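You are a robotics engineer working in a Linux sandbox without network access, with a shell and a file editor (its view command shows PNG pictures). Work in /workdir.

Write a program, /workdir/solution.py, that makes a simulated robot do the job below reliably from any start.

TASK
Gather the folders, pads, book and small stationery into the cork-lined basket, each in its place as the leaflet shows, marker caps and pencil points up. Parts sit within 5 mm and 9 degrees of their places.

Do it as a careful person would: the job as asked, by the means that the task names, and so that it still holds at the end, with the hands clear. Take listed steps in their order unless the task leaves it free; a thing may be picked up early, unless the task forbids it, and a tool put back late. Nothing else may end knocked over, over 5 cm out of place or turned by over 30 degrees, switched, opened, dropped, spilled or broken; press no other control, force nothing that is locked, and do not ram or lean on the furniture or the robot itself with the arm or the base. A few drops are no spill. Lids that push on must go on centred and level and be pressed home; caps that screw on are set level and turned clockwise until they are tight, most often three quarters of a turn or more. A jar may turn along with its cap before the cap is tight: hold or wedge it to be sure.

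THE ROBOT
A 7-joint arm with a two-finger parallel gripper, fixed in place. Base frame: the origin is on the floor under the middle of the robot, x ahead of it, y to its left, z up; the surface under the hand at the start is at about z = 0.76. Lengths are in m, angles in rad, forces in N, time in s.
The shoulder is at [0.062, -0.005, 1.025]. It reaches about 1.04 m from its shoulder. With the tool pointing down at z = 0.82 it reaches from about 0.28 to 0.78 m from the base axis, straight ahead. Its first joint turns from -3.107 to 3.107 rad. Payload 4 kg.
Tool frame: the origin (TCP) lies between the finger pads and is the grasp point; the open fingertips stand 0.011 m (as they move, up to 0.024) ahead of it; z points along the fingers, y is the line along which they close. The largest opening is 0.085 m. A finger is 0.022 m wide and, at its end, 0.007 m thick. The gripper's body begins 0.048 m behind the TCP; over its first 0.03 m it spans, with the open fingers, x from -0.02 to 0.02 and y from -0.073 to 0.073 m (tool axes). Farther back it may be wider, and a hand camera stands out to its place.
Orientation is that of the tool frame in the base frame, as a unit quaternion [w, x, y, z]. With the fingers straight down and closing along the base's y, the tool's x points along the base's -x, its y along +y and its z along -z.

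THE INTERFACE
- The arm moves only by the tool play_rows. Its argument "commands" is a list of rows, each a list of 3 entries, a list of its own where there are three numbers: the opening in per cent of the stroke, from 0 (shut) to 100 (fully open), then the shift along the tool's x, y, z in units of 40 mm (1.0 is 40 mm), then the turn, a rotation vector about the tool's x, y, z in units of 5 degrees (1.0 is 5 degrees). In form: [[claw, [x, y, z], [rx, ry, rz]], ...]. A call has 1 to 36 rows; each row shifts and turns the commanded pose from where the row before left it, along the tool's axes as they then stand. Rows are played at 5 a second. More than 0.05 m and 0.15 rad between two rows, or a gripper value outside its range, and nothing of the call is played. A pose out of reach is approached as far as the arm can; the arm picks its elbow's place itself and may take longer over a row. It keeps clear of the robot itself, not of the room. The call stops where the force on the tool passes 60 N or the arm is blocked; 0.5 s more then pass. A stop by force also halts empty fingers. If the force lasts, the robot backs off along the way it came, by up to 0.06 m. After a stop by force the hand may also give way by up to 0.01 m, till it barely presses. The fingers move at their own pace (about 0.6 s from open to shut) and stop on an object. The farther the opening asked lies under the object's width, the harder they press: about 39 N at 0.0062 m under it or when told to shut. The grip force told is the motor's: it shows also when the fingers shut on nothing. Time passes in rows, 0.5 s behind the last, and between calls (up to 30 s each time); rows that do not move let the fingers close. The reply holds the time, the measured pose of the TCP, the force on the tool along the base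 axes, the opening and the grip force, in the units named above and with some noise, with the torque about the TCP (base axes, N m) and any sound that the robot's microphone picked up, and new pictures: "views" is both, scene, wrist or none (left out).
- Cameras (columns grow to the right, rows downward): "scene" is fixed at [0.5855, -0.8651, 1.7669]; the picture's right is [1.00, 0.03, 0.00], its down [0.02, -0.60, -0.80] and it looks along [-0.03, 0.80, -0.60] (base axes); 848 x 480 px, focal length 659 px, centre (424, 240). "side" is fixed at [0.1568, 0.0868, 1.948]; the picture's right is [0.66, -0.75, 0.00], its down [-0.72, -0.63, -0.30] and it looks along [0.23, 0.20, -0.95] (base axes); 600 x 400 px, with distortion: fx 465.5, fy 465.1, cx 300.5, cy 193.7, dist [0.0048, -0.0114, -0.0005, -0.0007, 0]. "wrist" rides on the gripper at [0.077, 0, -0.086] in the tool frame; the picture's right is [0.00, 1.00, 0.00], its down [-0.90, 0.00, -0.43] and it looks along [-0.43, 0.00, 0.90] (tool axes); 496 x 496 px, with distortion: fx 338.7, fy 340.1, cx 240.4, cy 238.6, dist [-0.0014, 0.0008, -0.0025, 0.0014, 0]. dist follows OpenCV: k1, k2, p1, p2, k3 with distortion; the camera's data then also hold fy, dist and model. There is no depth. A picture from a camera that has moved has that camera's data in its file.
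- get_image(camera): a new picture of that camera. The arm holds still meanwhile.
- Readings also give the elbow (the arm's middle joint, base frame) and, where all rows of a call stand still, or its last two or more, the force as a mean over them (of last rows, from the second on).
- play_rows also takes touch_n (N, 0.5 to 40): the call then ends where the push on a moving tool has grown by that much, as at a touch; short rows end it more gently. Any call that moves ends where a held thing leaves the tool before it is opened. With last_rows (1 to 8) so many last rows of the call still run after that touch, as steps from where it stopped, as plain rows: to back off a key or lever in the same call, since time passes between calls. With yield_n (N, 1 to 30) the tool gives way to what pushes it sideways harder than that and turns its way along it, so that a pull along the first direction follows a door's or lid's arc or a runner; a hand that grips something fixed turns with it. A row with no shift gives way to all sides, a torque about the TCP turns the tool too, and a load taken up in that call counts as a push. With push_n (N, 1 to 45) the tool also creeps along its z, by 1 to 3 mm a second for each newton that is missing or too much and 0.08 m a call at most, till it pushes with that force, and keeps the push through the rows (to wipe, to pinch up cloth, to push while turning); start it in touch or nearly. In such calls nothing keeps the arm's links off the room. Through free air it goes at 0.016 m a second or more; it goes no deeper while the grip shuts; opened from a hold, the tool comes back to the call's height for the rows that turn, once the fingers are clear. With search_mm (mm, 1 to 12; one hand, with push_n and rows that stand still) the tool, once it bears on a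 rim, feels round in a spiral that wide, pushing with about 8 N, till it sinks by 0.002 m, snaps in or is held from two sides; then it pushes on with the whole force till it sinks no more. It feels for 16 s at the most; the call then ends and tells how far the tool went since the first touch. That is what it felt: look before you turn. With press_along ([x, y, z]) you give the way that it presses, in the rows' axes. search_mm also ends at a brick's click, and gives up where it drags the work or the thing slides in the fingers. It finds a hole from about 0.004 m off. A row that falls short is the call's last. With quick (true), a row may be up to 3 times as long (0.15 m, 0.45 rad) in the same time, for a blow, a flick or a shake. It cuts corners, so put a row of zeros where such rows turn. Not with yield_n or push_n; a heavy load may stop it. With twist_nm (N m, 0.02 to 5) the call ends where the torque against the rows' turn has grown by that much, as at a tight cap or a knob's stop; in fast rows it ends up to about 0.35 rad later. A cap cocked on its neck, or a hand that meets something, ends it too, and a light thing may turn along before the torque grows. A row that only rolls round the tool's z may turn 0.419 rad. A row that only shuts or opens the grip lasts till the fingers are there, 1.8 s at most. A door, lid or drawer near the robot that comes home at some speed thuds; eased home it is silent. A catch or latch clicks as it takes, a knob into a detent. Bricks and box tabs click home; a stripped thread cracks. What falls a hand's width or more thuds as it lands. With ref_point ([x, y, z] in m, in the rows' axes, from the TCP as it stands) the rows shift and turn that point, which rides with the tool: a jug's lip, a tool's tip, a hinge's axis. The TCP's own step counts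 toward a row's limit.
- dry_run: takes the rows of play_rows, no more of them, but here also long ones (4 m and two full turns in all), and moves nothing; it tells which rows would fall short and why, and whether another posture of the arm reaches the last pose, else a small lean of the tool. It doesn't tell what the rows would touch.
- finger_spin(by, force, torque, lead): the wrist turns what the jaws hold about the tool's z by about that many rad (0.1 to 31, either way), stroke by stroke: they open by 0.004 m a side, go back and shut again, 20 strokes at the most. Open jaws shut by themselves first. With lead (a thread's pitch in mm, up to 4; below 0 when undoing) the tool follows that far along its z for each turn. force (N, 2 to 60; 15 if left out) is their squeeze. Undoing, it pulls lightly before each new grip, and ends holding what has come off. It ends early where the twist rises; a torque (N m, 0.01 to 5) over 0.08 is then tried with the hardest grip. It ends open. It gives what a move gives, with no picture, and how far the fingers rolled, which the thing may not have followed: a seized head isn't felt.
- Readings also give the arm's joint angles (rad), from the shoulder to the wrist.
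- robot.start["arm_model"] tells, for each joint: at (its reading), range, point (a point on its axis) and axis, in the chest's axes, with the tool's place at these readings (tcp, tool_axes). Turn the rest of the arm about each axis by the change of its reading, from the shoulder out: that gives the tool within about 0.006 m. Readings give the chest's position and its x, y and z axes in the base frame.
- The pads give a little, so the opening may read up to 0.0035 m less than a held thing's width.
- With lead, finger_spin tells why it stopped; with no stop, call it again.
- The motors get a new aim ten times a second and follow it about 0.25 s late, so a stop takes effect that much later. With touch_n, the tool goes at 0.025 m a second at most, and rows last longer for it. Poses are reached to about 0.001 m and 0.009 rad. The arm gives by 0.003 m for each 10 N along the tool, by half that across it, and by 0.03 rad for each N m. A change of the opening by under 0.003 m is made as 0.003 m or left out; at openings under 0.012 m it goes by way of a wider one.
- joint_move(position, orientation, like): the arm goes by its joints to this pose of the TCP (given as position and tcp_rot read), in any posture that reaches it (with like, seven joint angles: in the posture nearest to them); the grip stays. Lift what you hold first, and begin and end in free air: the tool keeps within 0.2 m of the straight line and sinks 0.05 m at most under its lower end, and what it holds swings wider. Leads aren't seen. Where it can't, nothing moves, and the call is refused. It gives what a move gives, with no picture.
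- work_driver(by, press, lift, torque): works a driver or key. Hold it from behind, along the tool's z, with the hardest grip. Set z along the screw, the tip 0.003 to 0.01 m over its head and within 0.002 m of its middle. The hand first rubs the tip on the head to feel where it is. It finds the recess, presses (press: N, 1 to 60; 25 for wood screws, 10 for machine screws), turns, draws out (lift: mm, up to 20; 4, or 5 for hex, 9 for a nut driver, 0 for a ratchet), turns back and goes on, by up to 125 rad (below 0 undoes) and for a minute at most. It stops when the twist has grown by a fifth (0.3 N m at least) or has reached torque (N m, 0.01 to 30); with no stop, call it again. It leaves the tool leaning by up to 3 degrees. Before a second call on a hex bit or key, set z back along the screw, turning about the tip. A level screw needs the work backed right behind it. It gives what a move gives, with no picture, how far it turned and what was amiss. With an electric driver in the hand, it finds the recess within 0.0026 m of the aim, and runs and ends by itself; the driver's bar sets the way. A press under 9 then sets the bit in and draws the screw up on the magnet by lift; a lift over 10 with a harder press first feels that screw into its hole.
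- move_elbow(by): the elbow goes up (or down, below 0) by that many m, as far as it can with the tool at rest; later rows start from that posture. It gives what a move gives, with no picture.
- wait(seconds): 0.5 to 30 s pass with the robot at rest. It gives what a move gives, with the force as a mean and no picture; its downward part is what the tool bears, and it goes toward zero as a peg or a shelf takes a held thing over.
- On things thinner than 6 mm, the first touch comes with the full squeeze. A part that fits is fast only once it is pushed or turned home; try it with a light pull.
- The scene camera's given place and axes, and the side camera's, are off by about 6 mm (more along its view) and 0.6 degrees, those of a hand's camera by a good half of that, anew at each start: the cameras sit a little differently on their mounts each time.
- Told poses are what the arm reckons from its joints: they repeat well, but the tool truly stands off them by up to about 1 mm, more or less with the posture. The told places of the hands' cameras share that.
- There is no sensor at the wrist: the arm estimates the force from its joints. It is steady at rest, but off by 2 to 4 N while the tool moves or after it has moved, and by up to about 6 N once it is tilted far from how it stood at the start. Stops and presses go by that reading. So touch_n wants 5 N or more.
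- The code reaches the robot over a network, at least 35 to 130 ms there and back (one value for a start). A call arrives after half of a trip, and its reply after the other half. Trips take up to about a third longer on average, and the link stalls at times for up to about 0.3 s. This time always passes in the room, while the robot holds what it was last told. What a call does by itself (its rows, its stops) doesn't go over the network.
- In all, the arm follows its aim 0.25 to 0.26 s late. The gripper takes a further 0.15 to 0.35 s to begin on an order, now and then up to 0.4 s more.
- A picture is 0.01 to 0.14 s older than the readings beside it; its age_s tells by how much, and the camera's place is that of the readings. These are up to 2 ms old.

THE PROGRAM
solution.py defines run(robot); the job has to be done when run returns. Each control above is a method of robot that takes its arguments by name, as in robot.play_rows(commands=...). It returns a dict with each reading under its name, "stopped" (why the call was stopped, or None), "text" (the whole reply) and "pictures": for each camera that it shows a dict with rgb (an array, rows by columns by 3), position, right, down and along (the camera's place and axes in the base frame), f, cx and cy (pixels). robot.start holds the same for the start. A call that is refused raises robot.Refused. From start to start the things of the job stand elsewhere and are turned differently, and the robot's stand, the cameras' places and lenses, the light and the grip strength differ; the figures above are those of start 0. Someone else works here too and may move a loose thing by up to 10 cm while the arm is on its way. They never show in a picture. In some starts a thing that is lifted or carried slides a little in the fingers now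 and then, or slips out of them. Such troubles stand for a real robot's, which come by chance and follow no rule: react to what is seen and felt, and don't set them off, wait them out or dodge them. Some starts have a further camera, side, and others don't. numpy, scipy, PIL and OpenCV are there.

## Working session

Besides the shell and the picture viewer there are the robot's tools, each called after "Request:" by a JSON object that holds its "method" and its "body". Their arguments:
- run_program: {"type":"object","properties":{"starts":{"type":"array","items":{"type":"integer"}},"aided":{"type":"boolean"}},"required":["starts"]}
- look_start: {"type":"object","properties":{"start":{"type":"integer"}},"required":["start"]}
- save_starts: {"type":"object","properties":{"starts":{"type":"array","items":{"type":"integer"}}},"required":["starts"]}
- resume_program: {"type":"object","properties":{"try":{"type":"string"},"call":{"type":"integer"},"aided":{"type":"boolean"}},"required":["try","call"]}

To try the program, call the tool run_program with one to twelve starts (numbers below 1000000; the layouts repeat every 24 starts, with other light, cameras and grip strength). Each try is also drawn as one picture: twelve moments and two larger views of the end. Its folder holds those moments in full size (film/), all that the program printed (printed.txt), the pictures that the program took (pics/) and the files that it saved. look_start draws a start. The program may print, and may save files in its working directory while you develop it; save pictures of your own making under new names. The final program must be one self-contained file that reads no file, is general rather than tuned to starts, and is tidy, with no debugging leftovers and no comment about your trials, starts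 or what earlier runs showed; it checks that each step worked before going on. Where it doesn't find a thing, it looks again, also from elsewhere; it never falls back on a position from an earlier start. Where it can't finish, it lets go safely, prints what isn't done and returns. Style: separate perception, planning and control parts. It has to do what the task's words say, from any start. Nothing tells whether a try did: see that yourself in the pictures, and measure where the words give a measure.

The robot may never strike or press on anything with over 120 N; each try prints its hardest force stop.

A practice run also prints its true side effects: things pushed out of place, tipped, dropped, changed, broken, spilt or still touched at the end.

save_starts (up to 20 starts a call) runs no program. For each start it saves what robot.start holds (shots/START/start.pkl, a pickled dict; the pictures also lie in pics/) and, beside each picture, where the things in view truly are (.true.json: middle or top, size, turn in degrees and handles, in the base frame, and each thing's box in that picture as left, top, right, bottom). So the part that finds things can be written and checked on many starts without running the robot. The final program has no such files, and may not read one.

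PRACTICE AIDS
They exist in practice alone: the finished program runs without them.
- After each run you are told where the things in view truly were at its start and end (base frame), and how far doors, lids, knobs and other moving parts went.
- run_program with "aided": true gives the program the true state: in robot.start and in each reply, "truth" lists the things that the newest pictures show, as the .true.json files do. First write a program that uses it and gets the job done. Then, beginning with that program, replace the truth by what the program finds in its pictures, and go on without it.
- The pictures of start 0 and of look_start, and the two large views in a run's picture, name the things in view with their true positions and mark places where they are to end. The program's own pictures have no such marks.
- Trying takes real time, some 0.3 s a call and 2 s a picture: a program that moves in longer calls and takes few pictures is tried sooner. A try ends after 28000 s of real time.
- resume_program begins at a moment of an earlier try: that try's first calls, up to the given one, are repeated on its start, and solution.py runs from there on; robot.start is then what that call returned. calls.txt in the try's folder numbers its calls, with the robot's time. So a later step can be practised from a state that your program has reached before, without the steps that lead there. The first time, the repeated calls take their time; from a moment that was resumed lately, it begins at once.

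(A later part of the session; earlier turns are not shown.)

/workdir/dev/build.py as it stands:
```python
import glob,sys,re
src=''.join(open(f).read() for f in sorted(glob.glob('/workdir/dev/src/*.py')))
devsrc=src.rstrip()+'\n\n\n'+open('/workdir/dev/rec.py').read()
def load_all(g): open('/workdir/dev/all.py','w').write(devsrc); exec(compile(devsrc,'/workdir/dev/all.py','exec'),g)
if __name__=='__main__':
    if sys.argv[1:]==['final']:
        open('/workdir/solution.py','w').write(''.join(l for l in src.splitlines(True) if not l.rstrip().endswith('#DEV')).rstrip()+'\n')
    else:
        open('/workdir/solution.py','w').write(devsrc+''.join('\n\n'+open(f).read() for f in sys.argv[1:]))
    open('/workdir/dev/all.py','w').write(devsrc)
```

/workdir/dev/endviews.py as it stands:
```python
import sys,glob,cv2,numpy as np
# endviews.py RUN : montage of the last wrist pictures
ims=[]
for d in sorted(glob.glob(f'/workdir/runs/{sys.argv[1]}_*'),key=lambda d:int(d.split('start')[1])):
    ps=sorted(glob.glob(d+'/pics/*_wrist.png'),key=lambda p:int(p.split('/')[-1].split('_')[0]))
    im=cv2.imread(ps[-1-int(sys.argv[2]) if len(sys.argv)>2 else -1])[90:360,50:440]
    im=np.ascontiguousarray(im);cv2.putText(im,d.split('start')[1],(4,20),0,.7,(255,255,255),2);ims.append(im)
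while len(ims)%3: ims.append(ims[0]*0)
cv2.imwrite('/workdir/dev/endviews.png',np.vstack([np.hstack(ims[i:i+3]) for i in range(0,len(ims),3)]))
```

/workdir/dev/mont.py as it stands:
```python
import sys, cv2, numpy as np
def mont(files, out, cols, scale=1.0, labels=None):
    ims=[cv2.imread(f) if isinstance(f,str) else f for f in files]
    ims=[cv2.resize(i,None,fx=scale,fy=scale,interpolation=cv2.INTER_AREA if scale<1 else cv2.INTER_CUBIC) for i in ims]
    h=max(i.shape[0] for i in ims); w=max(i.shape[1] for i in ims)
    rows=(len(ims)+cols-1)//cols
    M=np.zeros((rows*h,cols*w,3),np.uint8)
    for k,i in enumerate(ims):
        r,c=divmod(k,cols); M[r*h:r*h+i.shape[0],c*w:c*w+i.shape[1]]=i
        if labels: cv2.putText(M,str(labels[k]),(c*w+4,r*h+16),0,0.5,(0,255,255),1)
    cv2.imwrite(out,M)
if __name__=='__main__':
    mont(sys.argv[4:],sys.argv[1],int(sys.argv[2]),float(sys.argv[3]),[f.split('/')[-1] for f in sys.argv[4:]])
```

Request:
{"method": "run_program", "body": {"starts": [12,13,14,15,16,17,18,19,20,21,22,23]}}

```text
start 12: the program ran to its end; ended at 1303 s after 544 calls; force stops 0; side effects: none; picture: runs/023_start12/film.png
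truly, at the start (base frame, m): manila folder middle [0.227, 0.637, 0.878], turned 41.0 degrees; payroll folder middle [0.199, 0.668, 0.878], turned 41.0 degrees; steno pad middle [0.317, 0.655, 0.872], turned 41.0 degrees; steno pad middle [0.224, 0.518, 0.872], turned 41.0 degrees; spiral notebook middle [0.345, 0.624, 0.862], turned 41.0 degrees; spiral notebook middle [0.197, 0.55, 0.862], turned 41.0 degrees; paperback book middle [0.357, 0.579, 0.852], turned 41.0 degrees; battery pack middle [0.244, 0.48, 0.82], turned 41.0 degrees; pencil middle [0.727, 0.141, 0.779], turned -73.0 degrees; pencil middle [0.75, 0.064, 0.779], turned -73.0 degrees; flip chart marker middle [0.739, 0.102, 0.783], turned -73.0 degrees; flip chart marker middle [0.762, 0.025, 0.783], turned -73.0 degrees; flip chart marker middle [0.715, 0.178, 0.783], turned -73.0 degrees; stapler middle [0.344, 0.19, 0.774], turned -47.0 degrees; stapler middle [0.172, 0.32, 0.774], turned -59.0 degrees; wall charger middle [0.609, -0.072, 0.79], turned 16.0 degrees
truly, at the end (base frame, m): manila folder middle [0.519, 0.404, 0.88], turned -45.0 degrees; payroll folder middle [0.5, 0.388, 0.88], turned -45.0 degrees; steno pad middle [0.424, 0.428, 0.875], turned -45.0 degrees; steno pad middle [0.539, 0.313, 0.875], turned -45.0 degrees; spiral notebook middle [0.41, 0.406, 0.865], turned -45.0 degrees; spiral notebook middle [0.518, 0.295, 0.865], turned -45.0 degrees; paperback book middle [0.372, 0.394, 0.86], turned -45.0 degrees; battery pack middle [0.449, 0.319, 0.843], turned -45.0 degrees; pencil middle [0.51, 0.256, 0.86], turned -14.0 degrees; pencil middle [0.538, 0.229, 0.86], turned -14.0 degrees; flip chart marker middle [0.461, 0.252, 0.846], turned 5.0 degrees; flip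 chart marker middle [0.487, 0.224, 0.846], turned -6.0 degrees; flip chart marker middle [0.513, 0.201, 0.846], turned 16.0 degrees; stapler middle [0.331, 0.372, 0.821], turned -45.0 degrees; stapler middle [0.404, 0.302, 0.821], turned -45.0 degrees; wall charger middle [0.283, 0.36, 0.83], turned 134.0 degrees

start 13: the program ran to its end; ended at 1384 s after 569 calls; force stops 0; side effects: none; picture: runs/023_start13/film.png
truly, at the start (base frame, m): manila folder middle [0.166, 0.698, 0.878], turned 37.0 degrees; payroll folder middle [0.141, 0.732, 0.878], turned 37.0 degrees; steno pad middle [0.258, 0.71, 0.872], turned 37.0 degrees; steno pad middle [0.155, 0.58, 0.872], turned 37.0 degrees; spiral notebook middle [0.283, 0.676, 0.862], turned 37.0 degrees; spiral notebook middle [0.129, 0.614, 0.862], turned 37.0 degrees; paperback book middle [0.292, 0.63, 0.852], turned 37.0 degrees; battery pack middle [0.172, 0.541, 0.82], turned 37.0 degrees; pencil middle [0.611, 0.16, 0.779], turned -11.0 degrees; pencil middle [0.69, 0.145, 0.779], turned -11.0 degrees; flip chart marker middle [0.652, 0.152, 0.783], turned -11.0 degrees; flip chart marker middle [0.73, 0.137, 0.783], turned -11.0 degrees; flip chart marker middle [0.573, 0.167, 0.783], turned -11.0 degrees; stapler middle [0.36, 0.164, 0.774], turned -68.0 degrees; stapler middle [0.215, 0.27, 0.774], turned 154.0 degrees; wall charger middle [0.711, -0.073, 0.79], turned -110.0 degrees
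truly, at the end (base frame, m): manila folder middle [0.483, 0.441, 0.88], turned -45.0 degrees; payroll folder middle [0.464, 0.424, 0.88], turned -45.0 degrees; steno pad middle [0.389, 0.46, 0.875], turned -45.0 degrees; steno pad middle [0.503, 0.35, 0.875], turned -45.0 degrees; spiral notebook middle [0.372, 0.441, 0.865], turned -45.0 degrees; spiral notebook middle [0.483, 0.332, 0.865], turned -45.0 degrees; paperback book middle [0.338, 0.431, 0.86], turned -45.0 degrees; battery pack middle [0.414, 0.356, 0.843], turned -45.0 degrees; pencil middle [0.474, 0.294, 0.86], turned 14.0 degrees; pencil middle [0.503, 0.265, 0.86], turned 13.0 degrees; flip chart marker middle [0.425, 0.289, 0.846], turned 27.0 degrees; flip chart marker middle [0.452, 0.262, 0.846], turned 48.0 degrees; flip chart marker middle [0.478, 0.236, 0.846], turned 29.0 degrees; stapler middle [0.295, 0.408, 0.821], turned -45.0 degrees; stapler middle [0.366, 0.337, 0.821], turned -44.0 degrees; wall charger middle [0.247, 0.396, 0.83], turned -45.0 degrees

start 14: the program ran to its end; ended at 1318 s after 545 calls; force stops 0; side effects: none; picture: runs/023_start14/film.png
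truly, at the start (base frame, m): manila folder middle [0.255, 0.625, 0.878], turned 40.0 degrees; payroll folder middle [0.227, 0.657, 0.878], turned 40.0 degrees; steno pad middle [0.345, 0.642, 0.872], turned 40.0 degrees; steno pad middle [0.25, 0.507, 0.872], turned 40.0 degrees; spiral notebook middle [0.372, 0.61, 0.862], turned 40.0 degrees; spiral notebook middle [0.223, 0.539, 0.862], turned 40.0 degrees; paperback book middle [0.384, 0.565, 0.852], turned 40.0 degrees; battery pack middle [0.269, 0.468, 0.82], turned 40.0 degrees; pencil middle [0.737, 0.147, 0.779], turned -49.0 degrees; pencil middle [0.79, 0.087, 0.779], turned -49.0 degrees; flip chart marker middle [0.764, 0.117, 0.783], turned -49.0 degrees; flip chart marker middle [0.816, 0.056, 0.783], turned -49.0 degrees; flip chart marker middle [0.711, 0.177, 0.783], turned -49.0 degrees; stapler middle [0.612, 0.036, 0.774], turned 40.0 degrees; stapler middle [0.338, 0.255, 0.774], turned -9.0 degrees; wall charger middle [0.685, -0.072, 0.79], turned -68.0 degrees
truly, at the end (base frame, m): manila folder middle [0.589, 0.407, 0.88], turned -45.0 degrees; payroll folder middle [0.573, 0.388, 0.88], turned -45.0 degrees; steno pad middle [0.495, 0.427, 0.875], turned -45.0 degrees; steno pad middle [0.609, 0.316, 0.875], turned -45.0 degrees; spiral notebook middle [0.478, 0.404, 0.865], turned -45.0 degrees; spiral notebook middle [0.592, 0.294, 0.865], turned -45.0 degrees; paperback book middle [0.442, 0.397, 0.86], turned -45.0 degrees; battery pack middle [0.52, 0.32, 0.843], turned -46.0 degrees; pencil middle [0.581, 0.257, 0.86], turned 1.0 degrees; pencil middle [0.61, 0.23, 0.86], turned 22.0 degrees; flip chart marker middle [0.533, 0.253, 0.846], turned -84.0 degrees; flip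 chart marker middle [0.559, 0.227, 0.846], turned 8.0 degrees; flip chart marker middle [0.585, 0.201, 0.846], turned 15.0 degrees; stapler middle [0.401, 0.374, 0.821], turned -45.0 degrees; stapler middle [0.473, 0.303, 0.821], turned -45.0 degrees; wall charger middle [0.354, 0.361, 0.83], turned -45.0 degrees

start 15: the program ran to its end; ended at 1171 s after 497 calls; force stops 0; side effects: none; picture: runs/023_start15/film.png
truly, at the start (base frame, m): manila folder middle [0.191, 0.637, 0.878], turned 40.0 degrees; payroll folder middle [0.164, 0.669, 0.878], turned 40.0 degrees; steno pad middle [0.282, 0.653, 0.872], turned 40.0 degrees; steno pad middle [0.186, 0.519, 0.872], turned 40.0 degrees; spiral notebook middle [0.309, 0.621, 0.862], turned 40.0 degrees; spiral notebook middle [0.159, 0.551, 0.862], turned 40.0 degrees; paperback book middle [0.32, 0.576, 0.852], turned 40.0 degrees; battery pack middle [0.205, 0.48, 0.82], turned 40.0 degrees; pencil middle [0.682, 0.16, 0.779], turned -64.0 degrees; pencil middle [0.718, 0.089, 0.779], turned -64.0 degrees; flip chart marker middle [0.7, 0.124, 0.783], turned -64.0 degrees; flip chart marker middle [0.736, 0.052, 0.783], turned -64.0 degrees; flip chart marker middle [0.665, 0.195, 0.783], turned -64.0 degrees; stapler middle [0.364, 0.126, 0.774], turned -49.0 degrees; stapler middle [0.263, 0.223, 0.774], turned -163.0 degrees; wall charger middle [0.603, 0.031, 0.79], turned -122.0 degrees
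truly, at the end (base frame, m): manila folder middle [0.518, 0.406, 0.88], turned -45.0 degrees; payroll folder middle [0.499, 0.387, 0.88], turned -45.0 degrees; steno pad middle [0.423, 0.427, 0.875], turned -45.0 degrees; steno pad middle [0.537, 0.314, 0.875], turned -45.0 degrees; spiral notebook middle [0.407, 0.407, 0.865], turned -45.0 degrees; spiral notebook middle [0.518, 0.296, 0.865], turned -45.0 degrees; paperback book middle [0.369, 0.398, 0.86], turned -45.0 degrees; battery pack middle [0.45, 0.32, 0.843], turned -45.0 degrees; pencil middle [0.509, 0.258, 0.86], turned -13.0 degrees; pencil middle [0.538, 0.228, 0.86], turned 1.0 degrees; flip chart marker middle [0.462, 0.251, 0.846], turned -91.0 degrees; flip chart marker middle [0.487, 0.227, 0.846], turned -1.0 degrees; flip chart marker middle [0.514, 0.2, 0.846], turned 15.0 degrees; stapler middle [0.331, 0.373, 0.821], turned -45.0 degrees; stapler middle [0.403, 0.303, 0.821], turned -45.0 degrees; wall charger middle [0.283, 0.361, 0.83], turned -45.0 degrees

start 16: the program ran to its end; ended at 1274 s after 544 calls; force stops 0; side effects: none; picture: runs/023_start16/film.png
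truly, at the start (base frame, m): manila folder middle [0.475, 0.437, 0.878], turned 21.0 degrees; payroll folder middle [0.46, 0.476, 0.878], turned 21.0 degrees; steno pad middle [0.566, 0.423, 0.872], turned 21.0 degrees; steno pad middle [0.432, 0.326, 0.872], turned 21.0 degrees; spiral notebook middle [0.581, 0.384, 0.862], turned 21.0 degrees; spiral notebook middle [0.417, 0.365, 0.862], turned 21.0 degrees; paperback book middle [0.578, 0.338, 0.852], turned 21.0 degrees; battery pack middle [0.438, 0.283, 0.82], turned 21.0 degrees; pencil middle [0.509, -0.283, 0.779], turned -80.0 degrees; pencil middle [0.523, -0.362, 0.779], turned -80.0 degrees; flip chart marker middle [0.516, -0.324, 0.783], turned -80.0 degrees; flip chart marker middle [0.53, -0.403, 0.783], turned -80.0 degrees; flip chart marker middle [0.503, -0.245, 0.783], turned -80.0 degrees; stapler middle [0.267, 0.081, 0.774], turned -82.0 degrees; stapler middle [0.321, 0.172, 0.774], turned -96.0 degrees; wall charger middle [0.38, -0.449, 0.79], turned -34.0 degrees
truly, at the end (base frame, m): manila folder middle [0.604, 0.019, 0.88], turned -90.0 degrees; payroll folder middle [0.578, 0.02, 0.88], turned -90.0 degrees; steno pad middle [0.554, 0.098, 0.875], turned -90.0 degrees; steno pad middle [0.553, -0.063, 0.875], turned -90.0 degrees; spiral notebook middle [0.526, 0.1, 0.865], turned -90.0 degrees; spiral notebook middle [0.525, -0.063, 0.865], turned -90.0 degrees; paperback book middle [0.493, 0.117, 0.86], turned -89.0 degrees; battery pack middle [0.492, 0.008, 0.843], turned -90.0 degrees; pencil middle [0.492, -0.077, 0.86], turned -31.0 degrees; pencil middle [0.492, -0.119, 0.86], turned -9.0 degrees; flip chart marker middle [0.455, -0.047, 0.846], turned -17.0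 degrees; flip chart marker middle [0.454, -0.084, 0.846], turned -1.0 degrees; flip chart marker middle [0.455, -0.121, 0.846], turned 0.0 degrees; stapler middle [0.447, 0.128, 0.821], turned -89.0 degrees; stapler middle [0.449, 0.03, 0.821], turned -90.0 degrees; wall charger middle [0.406, 0.154, 0.83], turned 91.0 degrees

start 17: the program ran to its end; ended at 1268 s after 534 calls; force stops 0; side effects: none; picture: runs/023_start17/film.png
truly, at the start (base frame, m): manila folder middle [0.133, 0.663, 0.878], turned 60.0 degrees; payroll folder middle [0.097, 0.684, 0.878], turned 60.0 degrees; steno pad middle [0.213, 0.709, 0.872], turned 60.0 degrees; steno pad middle [0.169, 0.55, 0.872], turned 60.0 degrees; spiral notebook middle [0.249, 0.688, 0.862], turned 60.0 degrees; spiral notebook middle [0.133, 0.571, 0.862], turned 60.0 degrees; paperback book middle [0.275, 0.65, 0.852], turned 60.0 degrees; battery pack middle [0.2, 0.52, 0.82], turned 60.0 degrees; pencil middle [0.656, 0.226, 0.779], turned -37.0 degrees; pencil middle [0.72, 0.177, 0.779], turned -37.0 degrees; flip chart marker middle [0.688, 0.201, 0.783], turned -37.0 degrees; flip chart marker middle [0.752, 0.153, 0.783], turned -37.0 degrees; flip chart marker middle [0.625, 0.249, 0.783], turned -37.0 degrees; stapler middle [0.415, 0.178, 0.774], turned 102.0 degrees; stapler middle [0.345, 0.236, 0.774], turned 60.0 degrees; wall charger middle [0.236, 0.354, 0.79], turned -42.0 degrees
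truly, at the end (base frame, m): manila folder middle [0.519, 0.475, 0.88], turned -45.0 degrees; payroll folder middle [0.502, 0.458, 0.88], turned -45.0 degrees; steno pad middle [0.427, 0.494, 0.875], turned -45.0 degrees; steno pad middle [0.54, 0.383, 0.875], turned -45.0 degrees; spiral notebook middle [0.405, 0.478, 0.865], turned -45.0 degrees; spiral notebook middle [0.519, 0.365, 0.865], turned -44.0 degrees; paperback book middle [0.372, 0.465, 0.86], turned -45.0 degrees; battery pack middle [0.449, 0.391, 0.843], turned -45.0 degrees; pencil middle [0.509, 0.329, 0.86], turned -14.0 degrees; pencil middle [0.539, 0.301, 0.86], turned -15.0 degrees; flip chart marker middle [0.46, 0.324, 0.846], turned -73.0 degrees; flip chart marker middle [0.487, 0.297, 0.846], turned 0.0 degrees; flip chart marker middle [0.514, 0.272, 0.846], turned 30.0 degrees; stapler middle [0.333, 0.443, 0.821], turned -45.0 degrees; stapler middle [0.402, 0.374, 0.821], turned -45.0 degrees; wall charger middle [0.284, 0.43, 0.83], turned 136.0 degrees

start 18: the program ran to its end; ended at 1193 s after 506 calls; force stops 0; side effects: none; picture: runs/023_start18/film.png
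truly, at the start (base frame, m): manila folder middle [0.19, 0.671, 0.878], turned 31.0 degrees; payroll folder middle [0.168, 0.707, 0.878], turned 31.0 degrees; steno pad middle [0.282, 0.672, 0.872], turned 31.0 degrees; steno pad middle [0.166, 0.554, 0.872], turned 31.0 degrees; spiral notebook middle [0.303, 0.636, 0.862], turned 31.0 degrees; spiral notebook middle [0.144, 0.59, 0.862], turned 31.0 degrees; paperback book middle [0.307, 0.59, 0.852], turned 31.0 degrees; battery pack middle [0.178, 0.513, 0.82], turned 31.0 degrees; pencil middle [0.648, 0.135, 0.779], turned -48.0 degrees; pencil middle [0.701, 0.076, 0.779], turned -48.0 degrees; flip chart marker middle [0.675, 0.105, 0.783], turned -48.0 degrees; flip chart marker middle [0.729, 0.045, 0.783], turned -48.0 degrees; flip chart marker middle [0.622, 0.165, 0.783], turned -48.0 degrees; stapler middle [0.441, 0.134, 0.774], turned 33.0 degrees; stapler middle [0.248, 0.352, 0.774], turned 163.0 degrees; wall charger middle [0.624, -0.041, 0.79], turned 54.0 degrees
truly, at the end (base frame, m): manila folder middle [0.553, 0.44, 0.88], turned -45.0 degrees; payroll folder middle [0.536, 0.423, 0.88], turned -45.0 degrees; steno pad middle [0.462, 0.46, 0.875], turned -45.0 degrees; steno pad middle [0.574, 0.35, 0.875], turned -45.0 degrees; spiral notebook middle [0.443, 0.441, 0.865], turned -45.0 degrees; spiral notebook middle [0.557, 0.327, 0.865], turned -45.0 degrees; paperback book middle [0.408, 0.431, 0.86], turned -45.0 degrees; battery pack middle [0.485, 0.355, 0.843], turned -46.0 degrees; pencil middle [0.545, 0.294, 0.86], turned 19.0 degrees; pencil middle [0.574, 0.265, 0.86], turned 2.0 degrees; flip chart marker middle [0.497, 0.287, 0.846], turned -91.0 degrees; flip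 chart marker middle [0.523, 0.262, 0.846], turned 38.0 degrees; flip chart marker middle [0.55, 0.236, 0.846], turned 29.0 degrees; stapler middle [0.367, 0.407, 0.821], turned -45.0 degrees; stapler middle [0.437, 0.337, 0.821], turned -45.0 degrees; wall charger middle [0.319, 0.395, 0.83], turned 135.0 degrees

start 19: the program ran to its end; ended at 2683 s after 659 calls; force stops 0; side effects: none; picture: runs/023_start19/film.png
truly, at the start (base frame, m): manila folder middle [0.076, 0.686, 0.878], turned 38.0 degrees; payroll folder middle [0.05, 0.719, 0.878], turned 38.0 degrees; steno pad middle [0.167, 0.7, 0.872], turned 38.0 degrees; steno pad middle [0.068, 0.568, 0.872], turned 38.0 degrees; spiral notebook middle [0.193, 0.667, 0.862], turned 38.0 degrees; spiral notebook middle [0.042, 0.601, 0.862], turned 38.0 degrees; paperback book middle [0.204, 0.622, 0.852], turned 38.0 degrees; battery pack middle [0.086, 0.529, 0.82], turned 38.0 degrees; pencil middle [0.553, 0.277, 0.779], turned -45.0 degrees; pencil middle [0.609, 0.22, 0.779], turned -45.0 degrees; flip chart marker middle [0.582, 0.247, 0.783], turned -45.0 degrees; flip chart marker middle [0.638, 0.191, 0.783], turned -45.0 degrees; flip chart marker middle [0.526, 0.304, 0.783], turned -45.0 degrees; stapler middle [0.288, 0.222, 0.774], turned -45.0 degrees; stapler middle [0.046, 0.405, 0.774], turned -48.0 degrees; wall charger middle [0.585, 0.06, 0.79], turned 123.0 degrees
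truly, at the end (base frame, m): manila folder middle [0.076, 0.686, 0.878], turned 38.0 degrees; payroll folder middle [0.05, 0.719, 0.878], turned 38.0 degrees; steno pad middle [0.319, 0.532, 0.875], turned -45.0 degrees; steno pad middle [0.432, 0.417, 0.875], turned -45.0 degrees; spiral notebook middle [0.302, 0.511, 0.865], turned -45.0 degrees; spiral notebook middle [0.414, 0.4, 0.865], turned -45.0 degrees; paperback book middle [0.265, 0.504, 0.86], turned -45.0 degrees; battery pack middle [0.344, 0.426, 0.843], turned -44.0 degrees; pencil middle [0.403, 0.362, 0.86], turned -2.0 degrees; pencil middle [0.43, 0.336, 0.86], turned 29.0 degrees; flip chart marker middle [0.355, 0.358, 0.846], turned 30.0 degrees; flip chart marker middle [0.381, 0.331, 0.846], turned 43.0 degrees; flip chart marker middle [0.408, 0.305, 0.846], turned 36.0 degrees; stapler middle [0.226, 0.478, 0.821], turned -45.0 degrees; stapler middle [0.297, 0.409, 0.821], turned -46.0 degrees; wall charger middle [0.178, 0.467, 0.83], turned -45.0 degrees
Not done: the manila folder (there is no way to take it).
Not done: the payroll folder (there is no way to take it).

start 20: the program ran to its end; ended at 1503 s after 637 calls; force stops 0; side effects: none; picture: runs/023_start20/film.png
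truly, at the start (base frame, m): manila folder middle [0.156, 0.691, 0.878], turned 31.0 degrees; payroll folder middle [0.134, 0.727, 0.878], turned 31.0 degrees; steno pad middle [0.248, 0.693, 0.872], turned 31.0 degrees; steno pad middle [0.132, 0.574, 0.872], turned 31.0 degrees; spiral notebook middle [0.27, 0.657, 0.862], turned 31.0 degrees; spiral notebook middle [0.111, 0.61, 0.862], turned 31.0 degrees; paperback book middle [0.274, 0.611, 0.852], turned 31.0 degrees; battery pack middle [0.145, 0.533, 0.82], turned 31.0 degrees; pencil middle [0.617, 0.189, 0.779], turned -47.0 degrees; pencil middle [0.672, 0.131, 0.779], turned -47.0 degrees; flip chart marker middle [0.645, 0.159, 0.783], turned -47.0 degrees; flip chart marker middle [0.7, 0.101, 0.783], turned -47.0 degrees; flip chart marker middle [0.591, 0.218, 0.783], turned -47.0 degrees; stapler middle [0.392, 0.209, 0.774], turned -44.0 degrees; stapler middle [0.236, 0.345, 0.774], turned -110.0 degrees; wall charger middle [0.378, 0.152, 0.79], turned -174.0 degrees
truly, at the end (base frame, m): manila folder middle [0.517, 0.479, 0.88], turned -45.0 degrees; payroll folder middle [0.499, 0.461, 0.88], turned -45.0 degrees; steno pad middle [0.425, 0.497, 0.875], turned -45.0 degrees; steno pad middle [0.538, 0.384, 0.875], turned -45.0 degrees; spiral notebook middle [0.405, 0.48, 0.865], turned -45.0 degrees; spiral notebook middle [0.517, 0.366, 0.865], turned -45.0 degrees; paperback book middle [0.372, 0.467, 0.86], turned -45.0 degrees; battery pack middle [0.449, 0.391, 0.843], turned -45.0 degrees; pencil middle [0.509, 0.327, 0.86], turned 13.0 degrees; pencil middle [0.538, 0.299, 0.86], turned 21.0 degrees; flip chart marker middle [0.46, 0.324, 0.846], turned 119.0 degrees;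 flip chart marker middle [0.487, 0.297, 0.846], turned 43.0 degrees; flip chart marker middle [0.513, 0.271, 0.846], turned 25.0 degrees; stapler middle [0.331, 0.443, 0.821], turned -45.0 degrees; stapler middle [0.402, 0.374, 0.821], turned -45.0 degrees; wall charger middle [0.284, 0.431, 0.83], turned -45.0 degrees

start 21: the program ran to its end; ended at 1182 s after 496 calls; force stops 0; side effects: none; picture: runs/023_start21/film.png
truly, at the start (base frame, m): manila folder middle [0.128, 0.648, 0.878], turned 44.0 degrees; payroll folder middle [0.099, 0.678, 0.878], turned 44.0 degrees; steno pad middle [0.217, 0.67, 0.872], turned 44.0 degrees; steno pad middle [0.131, 0.529, 0.872], turned 44.0 degrees; spiral notebook middle [0.247, 0.64, 0.862], turned 44.0 degrees; spiral notebook middle [0.102, 0.559, 0.862], turned 44.0 degrees; paperback book middle [0.261, 0.596, 0.852], turned 44.0 degrees; battery pack middle [0.153, 0.492, 0.82], turned 44.0 degrees; pencil middle [0.659, 0.232, 0.779], turned -40.0 degrees; pencil middle [0.721, 0.181, 0.779], turned -40.0 degrees; flip chart marker middle [0.69, 0.206, 0.783], turned -40.0 degrees; flip chart marker middle [0.752, 0.155, 0.783], turned -40.0 degrees; flip chart marker middle [0.629, 0.257, 0.783], turned -40.0 degrees; stapler middle [0.347, 0.237, 0.774], turned -5.0 degrees; stapler middle [0.237, 0.343, 0.774], turned -91.0 degrees; wall charger middle [0.604, 0.076, 0.79], turned 154.0 degrees
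truly, at the end (base frame, m): manila folder middle [0.519, 0.477, 0.88], turned -45.0 degrees; payroll folder middle [0.501, 0.458, 0.88], turned -45.0 degrees; steno pad middle [0.428, 0.496, 0.875], turned -45.0 degrees; steno pad middle [0.541, 0.384, 0.875], turned -45.0 degrees; spiral notebook middle [0.407, 0.476, 0.865], turned -45.0 degrees; spiral notebook middle [0.52, 0.365, 0.865], turned -45.0 degrees; paperback book middle [0.372, 0.467, 0.86], turned -46.0 degrees; battery pack middle [0.449, 0.39, 0.843], turned -46.0 degrees; pencil middle [0.51, 0.329, 0.86], turned 15.0 degrees; pencil middle [0.537, 0.301, 0.86], turned 16.0 degrees; flip chart marker middle [0.463, 0.323, 0.846], turned -71.0 degrees; flip chart marker middle [0.488, 0.297, 0.846], turned 44.0 degrees; flip chart marker middle [0.513, 0.272, 0.846], turned 30.0 degrees; stapler middle [0.332, 0.442, 0.821], turned -45.0 degrees; stapler middle [0.404, 0.374, 0.821], turned -45.0 degrees; wall charger middle [0.283, 0.431, 0.83], turned 135.0 degrees

start 22: the program ran to its end; ended at 1795 s after 725 calls; force stops 0; side effects: none; picture: runs/023_start22/film.png
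truly, at the start (base frame, m): manila folder middle [0.481, 0.383, 0.878], turned 9.0 degrees; payroll folder middle [0.474, 0.424, 0.878], turned 9.0 degrees; steno pad middle [0.567, 0.351, 0.872], turned 9.0 degrees; steno pad middle [0.417, 0.283, 0.872], turned 9.0 degrees; spiral notebook middle [0.574, 0.31, 0.862], turned 9.0 degrees; spiral notebook middle [0.41, 0.325, 0.862], turned 9.0 degrees; paperback book middle [0.562, 0.265, 0.852], turned 9.0 degrees; battery pack middle [0.414, 0.24, 0.82], turned 9.0 degrees; pencil middle [0.538, -0.33, 0.779], turned -82.0 degrees; pencil middle [0.548, -0.41, 0.779], turned -82.0 degrees; flip chart marker middle [0.543, -0.371, 0.783], turned -82.0 degrees; flip chart marker middle [0.554, -0.45, 0.783], turned -82.0 degrees; flip chart marker middle [0.533, -0.291, 0.783], turned -82.0 degrees; stapler middle [0.324, -0.116, 0.774], turned 67.0 degrees; stapler middle [0.322, 0.11, 0.774], turned 111.0 degrees; wall charger middle [0.399, -0.251, 0.79], turned -126.0 degrees
truly, at the end (base frame, m): manila folder middle [0.603, -0.03, 0.88], turned -90.0 degrees; payroll folder middle [0.578, -0.029, 0.88], turned -90.0 degrees; steno pad middle [0.553, 0.053, 0.875], turned -90.0 degrees; steno pad middle [0.552, -0.107, 0.875], turned -90.0 degrees; spiral notebook middle [0.525, 0.051, 0.865], turned -91.0 degrees; spiral notebook middle [0.525, -0.109, 0.865], turned -90.0 degrees; paperback book middle [0.493, 0.065, 0.86], turned -90.0 degrees; battery pack middle [0.493, -0.042, 0.843], turned -92.0 degrees; pencil middle [0.493, -0.127, 0.86], turned -30.0 degrees; pencil middle [0.492, -0.161, 0.86], turned -30.0 degrees; flip chart marker middle [0.455, -0.097, 0.846], turned -18.0 degrees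; flip chart marker middle [0.453, -0.135, 0.846], turned -13.0 degrees; flip chart marker middle [0.454, -0.17, 0.846], turned -15.0 degrees; stapler middle [0.447, 0.079, 0.821], turned -90.0 degrees; stapler middle [0.45, -0.022, 0.821], turned -89.0 degrees; wall charger middle [0.406, 0.105, 0.83], turned 90.0 degrees
Not done: the right pencil (it does not stay upright).

start 23: the program ran to its end; ended at 1559 s after 667 calls; force stops 0; side effects: none; picture: runs/023_start23/film.png
truly, at the start (base frame, m): manila folder middle [0.246, 0.643, 0.878], turned 45.0 degrees; payroll folder middle [0.216, 0.672, 0.878], turned 45.0 degrees; steno pad middle [0.334, 0.668, 0.872], turned 45.0 degrees; steno pad middle [0.252, 0.524, 0.872], turned 45.0 degrees; spiral notebook middle [0.364, 0.638, 0.862], turned 45.0 degrees; spiral notebook middle [0.222, 0.554, 0.862], turned 45.0 degrees; paperback book middle [0.38, 0.594, 0.852], turned 45.0 degrees; battery pack middle [0.275, 0.488, 0.82], turned 45.0 degrees; pencil middle [0.609, 0.11, 0.779], turned -29.0 degrees; pencil middle [0.679, 0.071, 0.779], turned -29.0 degrees; flip chart marker middle [0.645, 0.09, 0.783], turned -29.0 degrees; flip chart marker middle [0.715, 0.051, 0.783], turned -29.0 degrees; flip chart marker middle [0.575, 0.129, 0.783], turned -29.0 degrees; stapler middle [0.382, 0.147, 0.774], turned 110.0 degrees; stapler middle [0.199, 0.322, 0.774], turned -28.0 degrees; wall charger middle [0.249, 0.243, 0.79], turned -106.0 degrees
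truly, at the end (base frame, m): manila folder middle [0.518, 0.405, 0.88], turned -45.0 degrees; payroll folder middle [0.501, 0.386, 0.88], turned -45.0 degrees; steno pad middle [0.424, 0.426, 0.875], turned -45.0 degrees; steno pad middle [0.54, 0.313, 0.875], turned -45.0 degrees; spiral notebook middle [0.409, 0.406, 0.865], turned -45.0 degrees; spiral notebook middle [0.52, 0.294, 0.865], turned -45.0 degrees; paperback book middle [0.372, 0.396, 0.86], turned -45.0 degrees; battery pack middle [0.773, 0.03, 0.768], turned -50.0 degrees; pencil middle [0.51, 0.258, 0.86], turned 14.0 degrees; pencil middle [0.538, 0.233, 0.861], turned -12.0 degrees; flip chart marker middle [0.461, 0.252, 0.846], turned 28.0 degrees; flip chart marker middle [0.488, 0.227, 0.846], turned 37.0 degrees; flip chart marker middle [0.514, 0.201, 0.846], turned 18.0 degrees; stapler middle [0.332, 0.371, 0.821], turned -45.0 degrees; stapler middle [0.402, 0.304, 0.821], turned -45.0 degrees; wall charger middle [0.283, 0.361, 0.83], turned -45.0 degrees
Not done: the battery pack (there is no way to take it).
```

```bash
cd /workdir && cp solution.py dev/final_023.py && python3 dev/endviews.py 023 && python3 dev/build.py && grep -n -i "left the tool\|refus" runs/023_start{19,22,23}/calls.txt | cut -c1-200 | head -20; head -5 runs/023_start23/calls.txt | cut -c1-200
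```

```text
1 1.4 s play_rows
2 3.6 s joint_move
3 6.1 s joint_move
4 8.6 s joint_move
5 11.1 s joint_move
```

View /workdir/dev/endviews.png

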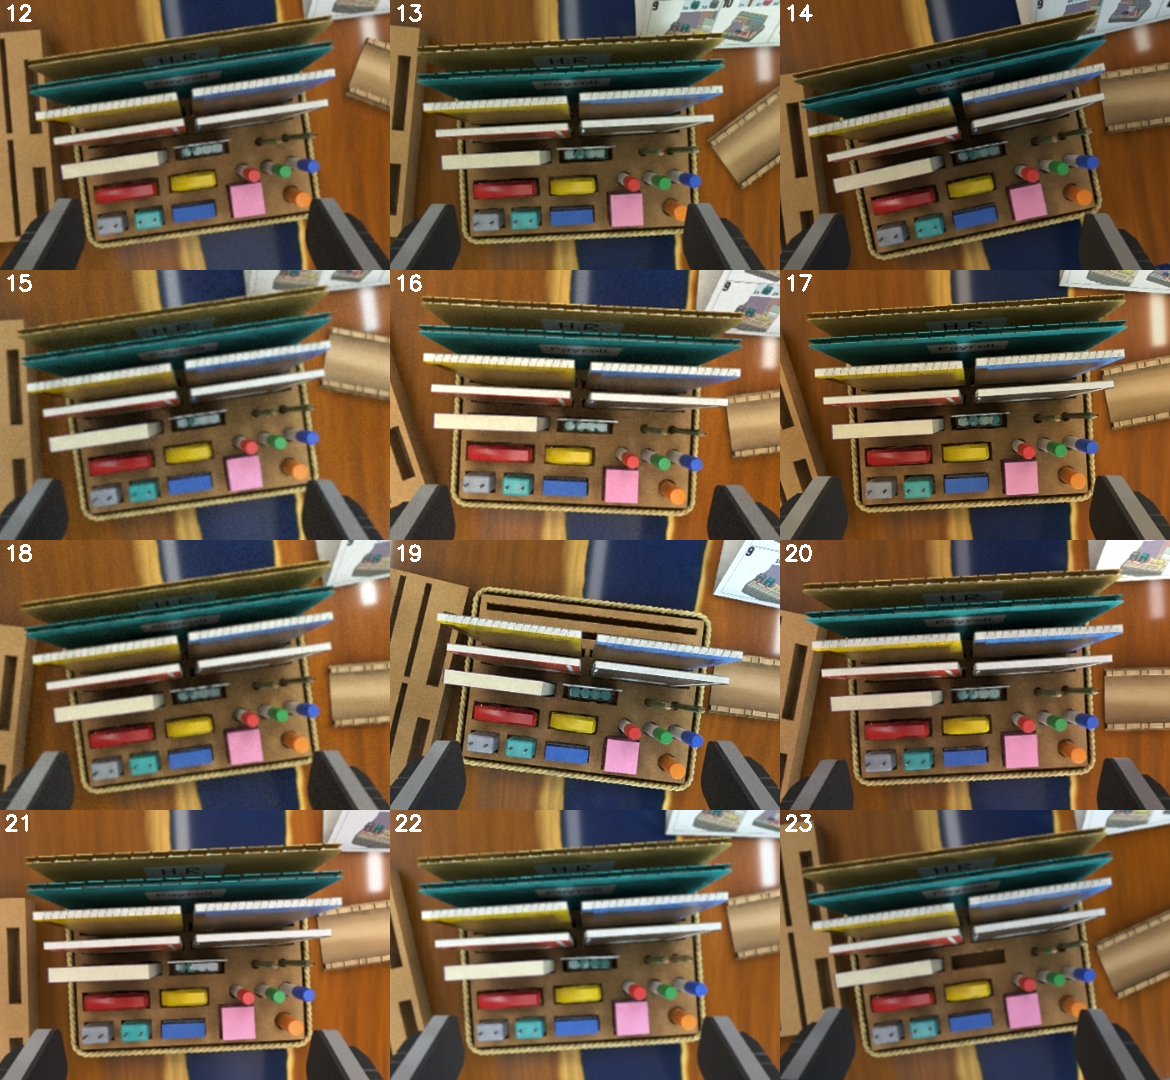

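Request:
{"method": "run_program", "body": {"starts": [19,22,23], "aided": true}}

```text
start 19: the program ran to its end; ended at 2944 s after 775 calls; force stops 0; side effects: none; picture: runs/024_start19/film.png
truly, at the start (base frame, m): manila folder middle [0.076, 0.686, 0.878], turned 38.0 degrees; payroll folder middle [0.05, 0.719, 0.878], turned 38.0 degrees; steno pad middle [0.167, 0.7, 0.872], turned 38.0 degrees; steno pad middle [0.068, 0.568, 0.872], turned 38.0 degrees; spiral notebook middle [0.193, 0.667, 0.862], turned 38.0 degrees; spiral notebook middle [0.042, 0.601, 0.862], turned 38.0 degrees; paperback book middle [0.204, 0.622, 0.852], turned 38.0 degrees; battery pack middle [0.086, 0.529, 0.82], turned 38.0 degrees; pencil middle [0.553, 0.277, 0.779], turned -45.0 degrees; pencil middle [0.609, 0.22, 0.779], turned -45.0 degrees; flip chart marker middle [0.582, 0.247, 0.783], turned -45.0 degrees; flip chart marker middle [0.638, 0.191, 0.783], turned -45.0 degrees; flip chart marker middle [0.526, 0.304, 0.783], turned -45.0 degrees; stapler middle [0.288, 0.222, 0.774], turned -45.0 degrees; stapler middle [0.046, 0.405, 0.774], turned -48.0 degrees; wall charger middle [0.585, 0.06, 0.79], turned 123.0 degrees
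truly, at the end (base frame, m): manila folder middle [0.076, 0.686, 0.878], turned 38.0 degrees; payroll folder middle [0.05, 0.719, 0.878], turned 38.0 degrees; steno pad middle [0.32, 0.532, 0.875], turned -45.0 degrees; steno pad middle [0.434, 0.419, 0.875], turned -45.0 degrees; spiral notebook middle [0.301, 0.513, 0.865], turned -45.0 degrees; spiral notebook middle [0.416, 0.399, 0.865], turned -45.0 degrees; paperback book middle [0.267, 0.5, 0.86], turned -45.0 degrees; battery pack middle [0.343, 0.426, 0.843], turned -43.0 degrees; pencil middle [0.4, 0.366, 0.861], turned -5.0 degrees; pencil middle [0.433, 0.335, 0.86], turned 28.0 degrees; flip chart marker middle [0.355, 0.357, 0.846], turned 29.0 degrees; flip chart marker middle [0.381, 0.331, 0.846], turned 45.0 degrees; flip chart marker middle [0.408, 0.305, 0.846], turned 37.0 degrees; stapler middle [0.225, 0.478, 0.821], turned -45.0 degrees; stapler middle [0.296, 0.41, 0.821], turned -45.0 degrees; wall charger middle [0.179, 0.466, 0.83], turned -45.0 degrees
Not done: the manila folder (there is no way to take it).
Not done: the payroll folder (there is no way to take it).

start 22: the program ran to its end; ended at 1275 s after 533 calls; force stops 0; side effects: none; picture: runs/024_start22/film.png
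truly, at the start (base frame, m): manila folder middle [0.481, 0.383, 0.878], turned 9.0 degrees; payroll folder middle [0.474, 0.424, 0.878], turned 9.0 degrees; steno pad middle [0.567, 0.351, 0.872], turned 9.0 degrees; steno pad middle [0.417, 0.283, 0.872], turned 9.0 degrees; spiral notebook middle [0.574, 0.31, 0.862], turned 9.0 degrees; spiral notebook middle [0.41, 0.325, 0.862], turned 9.0 degrees; paperback book middle [0.562, 0.265, 0.852], turned 9.0 degrees; battery pack middle [0.414, 0.24, 0.82], turned 9.0 degrees; pencil middle [0.538, -0.33, 0.779], turned -82.0 degrees; pencil middle [0.548, -0.41, 0.779], turned -82.0 degrees; flip chart marker middle [0.543, -0.371, 0.783], turned -82.0 degrees; flip chart marker middle [0.554, -0.45, 0.783], turned -82.0 degrees; flip chart marker middle [0.533, -0.291, 0.783], turned -82.0 degrees; stapler middle [0.324, -0.116, 0.774], turned 67.0 degrees; stapler middle [0.322, 0.11, 0.774], turned 111.0 degrees; wall charger middle [0.399, -0.251, 0.79], turned -126.0 degrees
truly, at the end (base frame, m): manila folder middle [0.603, -0.03, 0.88], turned -90.0 degrees; payroll folder middle [0.578, -0.03, 0.88], turned -90.0 degrees; steno pad middle [0.554, 0.05, 0.875], turned -90.0 degrees; steno pad middle [0.552, -0.108, 0.875], turned -90.0 degrees; spiral notebook middle [0.526, 0.053, 0.865], turned -90.0 degrees; spiral notebook middle [0.526, -0.107, 0.865], turned -90.0 degrees; paperback book middle [0.494, 0.066, 0.86], turned -90.0 degrees; battery pack middle [0.493, -0.043, 0.843], turned -90.0 degrees; pencil middle [0.492, -0.128, 0.86], turned -30.0 degrees; pencil middle [0.491, -0.169, 0.86], turned -28.0 degrees; flip chart marker middle [0.454, -0.098, 0.846], turned -16.0 degrees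; flip chart marker middle [0.453, -0.135, 0.846], turned -10.0 degrees; flip chart marker middle [0.455, -0.171, 0.846], turned -15.0 degrees; stapler middle [0.447, 0.079, 0.821], turned -90.0 degrees; stapler middle [0.449, -0.022, 0.821], turned -90.0 degrees; wall charger middle [0.406, 0.104, 0.83], turned 90.0 degrees

start 23: the program ran to its end; ended at 1726 s after 792 calls; force stops 0; side effects: none; picture: runs/024_start23/film.png
truly, at the start (base frame, m): manila folder middle [0.246, 0.643, 0.878], turned 45.0 degrees; payroll folder middle [0.216, 0.672, 0.878], turned 45.0 degrees; steno pad middle [0.334, 0.668, 0.872], turned 45.0 degrees; steno pad middle [0.252, 0.524, 0.872], turned 45.0 degrees; spiral notebook middle [0.364, 0.638, 0.862], turned 45.0 degrees; spiral notebook middle [0.222, 0.554, 0.862], turned 45.0 degrees; paperback book middle [0.38, 0.594, 0.852], turned 45.0 degrees; battery pack middle [0.275, 0.488, 0.82], turned 45.0 degrees; pencil middle [0.609, 0.11, 0.779], turned -29.0 degrees; pencil middle [0.679, 0.071, 0.779], turned -29.0 degrees; flip chart marker middle [0.645, 0.09, 0.783], turned -29.0 degrees; flip chart marker middle [0.715, 0.051, 0.783], turned -29.0 degrees; flip chart marker middle [0.575, 0.129, 0.783], turned -29.0 degrees; stapler middle [0.382, 0.147, 0.774], turned 110.0 degrees; stapler middle [0.199, 0.322, 0.774], turned -28.0 degrees; wall charger middle [0.249, 0.243, 0.79], turned -106.0 degrees
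truly, at the end (base frame, m): manila folder middle [0.518, 0.405, 0.88], turned -45.0 degrees; payroll folder middle [0.5, 0.387, 0.88], turned -45.0 degrees; steno pad middle [0.428, 0.424, 0.875], turned -45.0 degrees; steno pad middle [0.54, 0.31, 0.875], turned -45.0 degrees; spiral notebook middle [0.407, 0.406, 0.865], turned -45.0 degrees; spiral notebook middle [0.518, 0.296, 0.865], turned -45.0 degrees; paperback book middle [0.371, 0.395, 0.86], turned -45.0 degrees; battery pack middle [0.777, 0.031, 0.768], turned -49.0 degrees; pencil middle [0.51, 0.257, 0.86], turned 22.0 degrees; pencil middle [0.539, 0.23, 0.86], turned -16.0 degrees; flip chart marker middle [0.462, 0.252, 0.846], turned 28.0 degrees; flip chart marker middle [0.489, 0.226, 0.846], turned 42.0 degrees; flip chart marker middle [0.515, 0.201, 0.846], turned 20.0 degrees; stapler middle [0.331, 0.372, 0.821], turned -45.0 degrees; stapler middle [0.404, 0.303, 0.821], turned -45.0 degrees; wall charger middle [0.282, 0.36, 0.83], turned -46.0 degrees
Not done: the battery pack (there is no way to take it).
```

```bash
cd /workdir; head -30 runs/024_start19/trace.txt | cut -c1-170; echo; awk '/==== battery/{f=1} /==== book/{f=0} f' runs/024_start23/trace.txt | head -40 | cut -c1-170; cat dev/env.py | head -70
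```

```text
  13 calibrate sup 0.98 n 4819 mount -0.2 3.9 0.4 7.7 -3.8 -0.3
  27 rack sup 0.66 n 751
  27 pen rest sup 0.89 n 743
  27 leaflet sup 0.99 n 199
  27 yellow stapler sup 0.93 n 50
  27 red stapler sup 0.93 n 64
  27 teal charger sup 0.85 n 60
  27 grey charger sup 0.74 n 80
  27 glue stick sup 0.65 n 112
  27 pink cube sup 0.97 n 112
  27 staple box sup 0.85 n 65
  27 ==== manila folder t=69 wall 90 cpu 12
  27 TROUBLE why there is no way to take it
  28 ==== manila folder t=69 wall 166 cpu 65
  33 rack sup 0.63 n 959 d 0.3 0.1 -0.0 r -0.0 -0.0 -0.0
  33 manila folder sup 0.88 n 164 d -0.1 0.2 -0.0 r 0.0 -0.0 -0.1
  33 TROUBLE why there is no way to take it
  34 ==== manila folder t=108 wall 259 cpu 121
  38 rack sup 0.64 n 945 d 0.2 -0.0 -0.0 r -0.0 -0.0 -0.0
  38 manila folder sup 0.88 n 165 d -0.1 -0.3 -0.0 r -0.0 0.0 0.0
  38 TROUBLE why there is no way to take it
  39 ==== manila folder t=143 wall 343 cpu 178
  43 rack sup 0.63 n 949 d 0.2 -0.1 -0.0 r -0.0 -0.0 -0.0
  43 manila folder sup 0.85 n 164 d -0.1 0.0 -0.1 r 0.0 -0.0 -0.0
  43 TROUBLE why there is no way to take it
  44 ==== manila folder t=178 wall 431 cpu 234
  48 rack sup 0.63 n 952 d 0.3 0.1 -0.0 r -0.0 -0.0 -0.0
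  48 manila folder sup 0.87 n 164 d -0.0 0.1 -0.1 r -0.0 -0.0 -0.0
  48 TROUBLE why there is no way to take it
  49 ==== manila folder t=214 wall 519 cpu 290

 205 ==== battery pack t=507 wall 688 cpu 29
 205 plan cost 6.7 final False short -28.1 lean 0.0
 209 track sup 0.56 n 50 d 0.1 0.3 -0.0 r 0.9 0.0 0.1
 211 near sup 0.50 n 67 d 0.0 -0.3 -0.1 r -0.1 0.0 0.0
 214 grip width 17.3 want 17.0
 223 ==== battery pack t=560 wall 768 cpu 32
 223 plan cost 1.0 final True short 0.0 lean 0.0
 227 track sup 0.20 n 132 d 3.3 -1.4 0.1 r -0.0 -0.0 5.7
 228 TROUBLE why it is not where it was
 229 ==== battery pack t=570 wall 781 cpu 33
 234 battery pack sup 0.41 n 42 d -15.8 -112.3 -0.0 r 0.0 0.0 120.9
 236 battery pack sup 0.24 n 163 d 2.8 -9.7 8.5 r 90.0 3.3 3.3
 238 battery pack sup 0.30 n 62 d -70.7 -113.2 0.0 r 0.0 0.0 117.6
 243 battery pack sup 0.39 n 87 d 1.5 -9.3 8.5 r 89.9 4.9 4.9
 248 battery pack sup 0.00 n 0 d -350.3 -751.3 -760.0 r 0.0 -0.0 60.0
 252 battery pack sup 0.22 n 51 d -82.9 -154.3 -0.0 r 0.0 0.0 121.6
 256 battery pack sup 0.15 n 73 d -98.9 -162.7 56.5 r -0.0 0.0 165.0
 260 battery pack sup 0.21 n 57 d -143.7 -209.1 0.0 r 0.0 0.0 119.8
 267 battery pack sup 0.00 n 17 d -177.3 136.8 -0.0 r 0.0 0.0 -150.0
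 272 battery pack sup 0.25 n 54 d -296.4 -744.2 0.0 r -0.0 0.0 -119.1
 276 battery pack sup 0.25 n 39 d -659.7 -534.3 56.5 r -0.0 0.0 -146.2
 281 battery pack sup 0.35 n 49 d -1037.3 -328.0 35.0 r -0.0 0.0 102.3
 286 battery pack sup 0.13 n 49 d -612.5 -661.1 -0.0 r -0.0 -0.0 127.0
 291 battery pack sup 0.30 n 111 d -1118.9 -272.1 8.5 r -89.6 -9.9 9.9
 291 TROUBLE why it was not found
 624 ==== battery pack t=1431 wall 1853 cpu 72
 630 battery pack sup 0.16 n 79
 634 battery pack sup 0.20 n 53
 639 battery pack sup 0.10 n 71
 644 battery pack sup 0.57 n 129
 644 TROUBLE why there is no way to take it
 645 ==== battery pack t=1462 wall 1891 cpu 75
 650 battery pack sup 0.69 n 133 d -0.5 0.0 110.8 r 0.0 -180.0 -0.0
 650 TROUBLE why there is no way to take it
 651 ==== battery pack t=1470 wall 1904 cpu 77
 655 battery pack sup 0.70 n 133 d 0.1 -0.0 0.4 r 0.0 -0.0 -0.0
 655 TROUBLE why there is no way to take it
 656 ==== battery pack t=1476 wall 1914 cpu 78
 660 battery pack sup 0.69 n 131 d 0.1 -0.0 0.3 r -0.0 -0.1 -0.0
 660 TROUBLE why there is no way to take it
import sys,pickle,json,time; sys.path.insert(0,'/workdir/dev')
import build; build.load_all(globals())
from geo import load,bgr,start
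from mont import mont
np.set_printoptions(suppress=True,precision=4,linewidth=170)
def rec(run): return pickle.load(open(f'/workdir/runs/{run}/rec.pkl','rb'))
def campose(c): return pose(c['position'],Rotation.from_matrix(np.array([c['right'],c['down'],c['along']]).T).as_matrix())
def toolpose(o):
    w,x,y,z=o['tcp_rot'];return pose(o['position'],Rotation.from_quat([x,y,z,w]).as_matrix())
def pics(run):
    out=[];last=None
    for n,k,o in rec(run):
        if 'position' in o: last=o
        if n!='start' and 'wrist' in (o.get('pictures') or {}): out.append((o['pictures']['wrist'],last))
    return out
PART={p.name:p for p in STEPS}
def overlay(v,items,k=2,hiders=(),box=None,edges=True):
    im=cv2.resize(np.uint8(255*np.clip(v.rgb[:,:,::-1]/255,0,1)**0.8),None,fx=k,fy=k,interpolation=cv2.INTER_CUBIC)
    for sh,fr in items:
        o=visible_outline(v,sh,fr,hiders)
        if not len(o.points): continue
        for x,y in v.project(carry(fr,o.points)): cv2.circle(im,(int(round((x+.5)*k-.5)),int(round((y+.5)*k-.5))),1,(255,0,255),-1)
    if box is not None:
        x,y=np.clip(v.project(np.array(box[0])),box[1],496-box[1]).astype(int)*k;r=box[1]*k;im=im[y-r:y+r,x-r:x+r]
    return im
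def truth(run):
    t=rec(run)[0][2]['truth']; return t['things'] if isinstance(t,dict) else t
def worst(hand,boxes,tool):
    r=[(Boxes([h]).gap_to(Boxes([b]),tool),h.name,b.name) for b in boxes if Boxes(hand).gap_to(Boxes([b]),tool)<0.03 for h in hand]
    g=min(r) if r else (.03,'','');return '%.1f %s/%s'%(g[0]*1000,g[1],g[2])
def scene_upto(s,name):
    S=pickle.load(open('/workdir/dev/scenes.pkl','rb'));k=Kinematics(start(s));sc=Scene();sc.at={PART.get(n,n):f for n,f in S[s].items()};P=Planner(k,sc);P.surveyed=True
    for p in STEPS:
        if p.name==name: return k,sc,P,p
        sc.at[p]=sc.seat(p);sc.placed.add(p)
import glob,os
def rundir(r): return sorted(glob.glob(f'/workdir/runs/{r}*'))[0] if not os.path.isdir(f'/workdir/runs/{r}') else f'/workdir/runs/{r}'
class Run:
    def __init__(s,r):
        s.d=rundir(r);s.log=pickle.load(open(s.d+'/rec.pkl','rb'));s.snap=pickle.load(open(s.d+'/snap.pkl','rb'));s.marks=sorted(k for k in s.snap if isinstance(k,int))
    def state(s,n): return s.snap[max([m for m in s.marks if m<n] or s.marks[:1])]
    def part(s,n): return PART.get(s.state(n)['label'][5:])
    def scene(s,n):
        st=s.state(n);sc=Scene();sc.at={PART.get(k,k):v for k,v in st['at'].items()};sc.placed={PART[k] for k in st['placed']};return sc
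    def reading(s,n): return next(o for _,_,o in s.log[n::-1] if 'grip_width' in o)
    def picture(s,n,cam='wrist'):
        p=dict(s.log[n][2]['pictures'][cam]);p['rgb']=cv2.imdecode(p['rgb'],1);return p
    def view(s,n):
        st=s.state(n) if s.marks else dict(mount=np.eye(4),gains=(1,1,1));return View(s.picture(n),s.reading(n)['grip_width'],st['mount'],st['gains'])
    def fits(s,n): return {k[1]:v for k,v in s.snap.items() if isinstance(k,tuple) and k[0]==n}
    def shots(s): return [i for i,(n,k,o) in enumerate(s.log) if n=='get_image' and 'wrist' in o['pictures']]
    def planner(s,n):  # ground set below
        P=Planner(Kinematics(s.log[0][2]),s.scene(n));P.scene.ground=Delaunay([f[:2,3] for f in s.snap[s.marks[0]]["at"].values()]);return P
def things(o):
    t=o.get('truth') or [];return t['things'] if isinstance(t,dict) else t
def nearest(o,point):
    T=things(o)
    return min(T,key=lambda t:np.linalg.norm(np.array(t['centre'])-point)) if T else None
```

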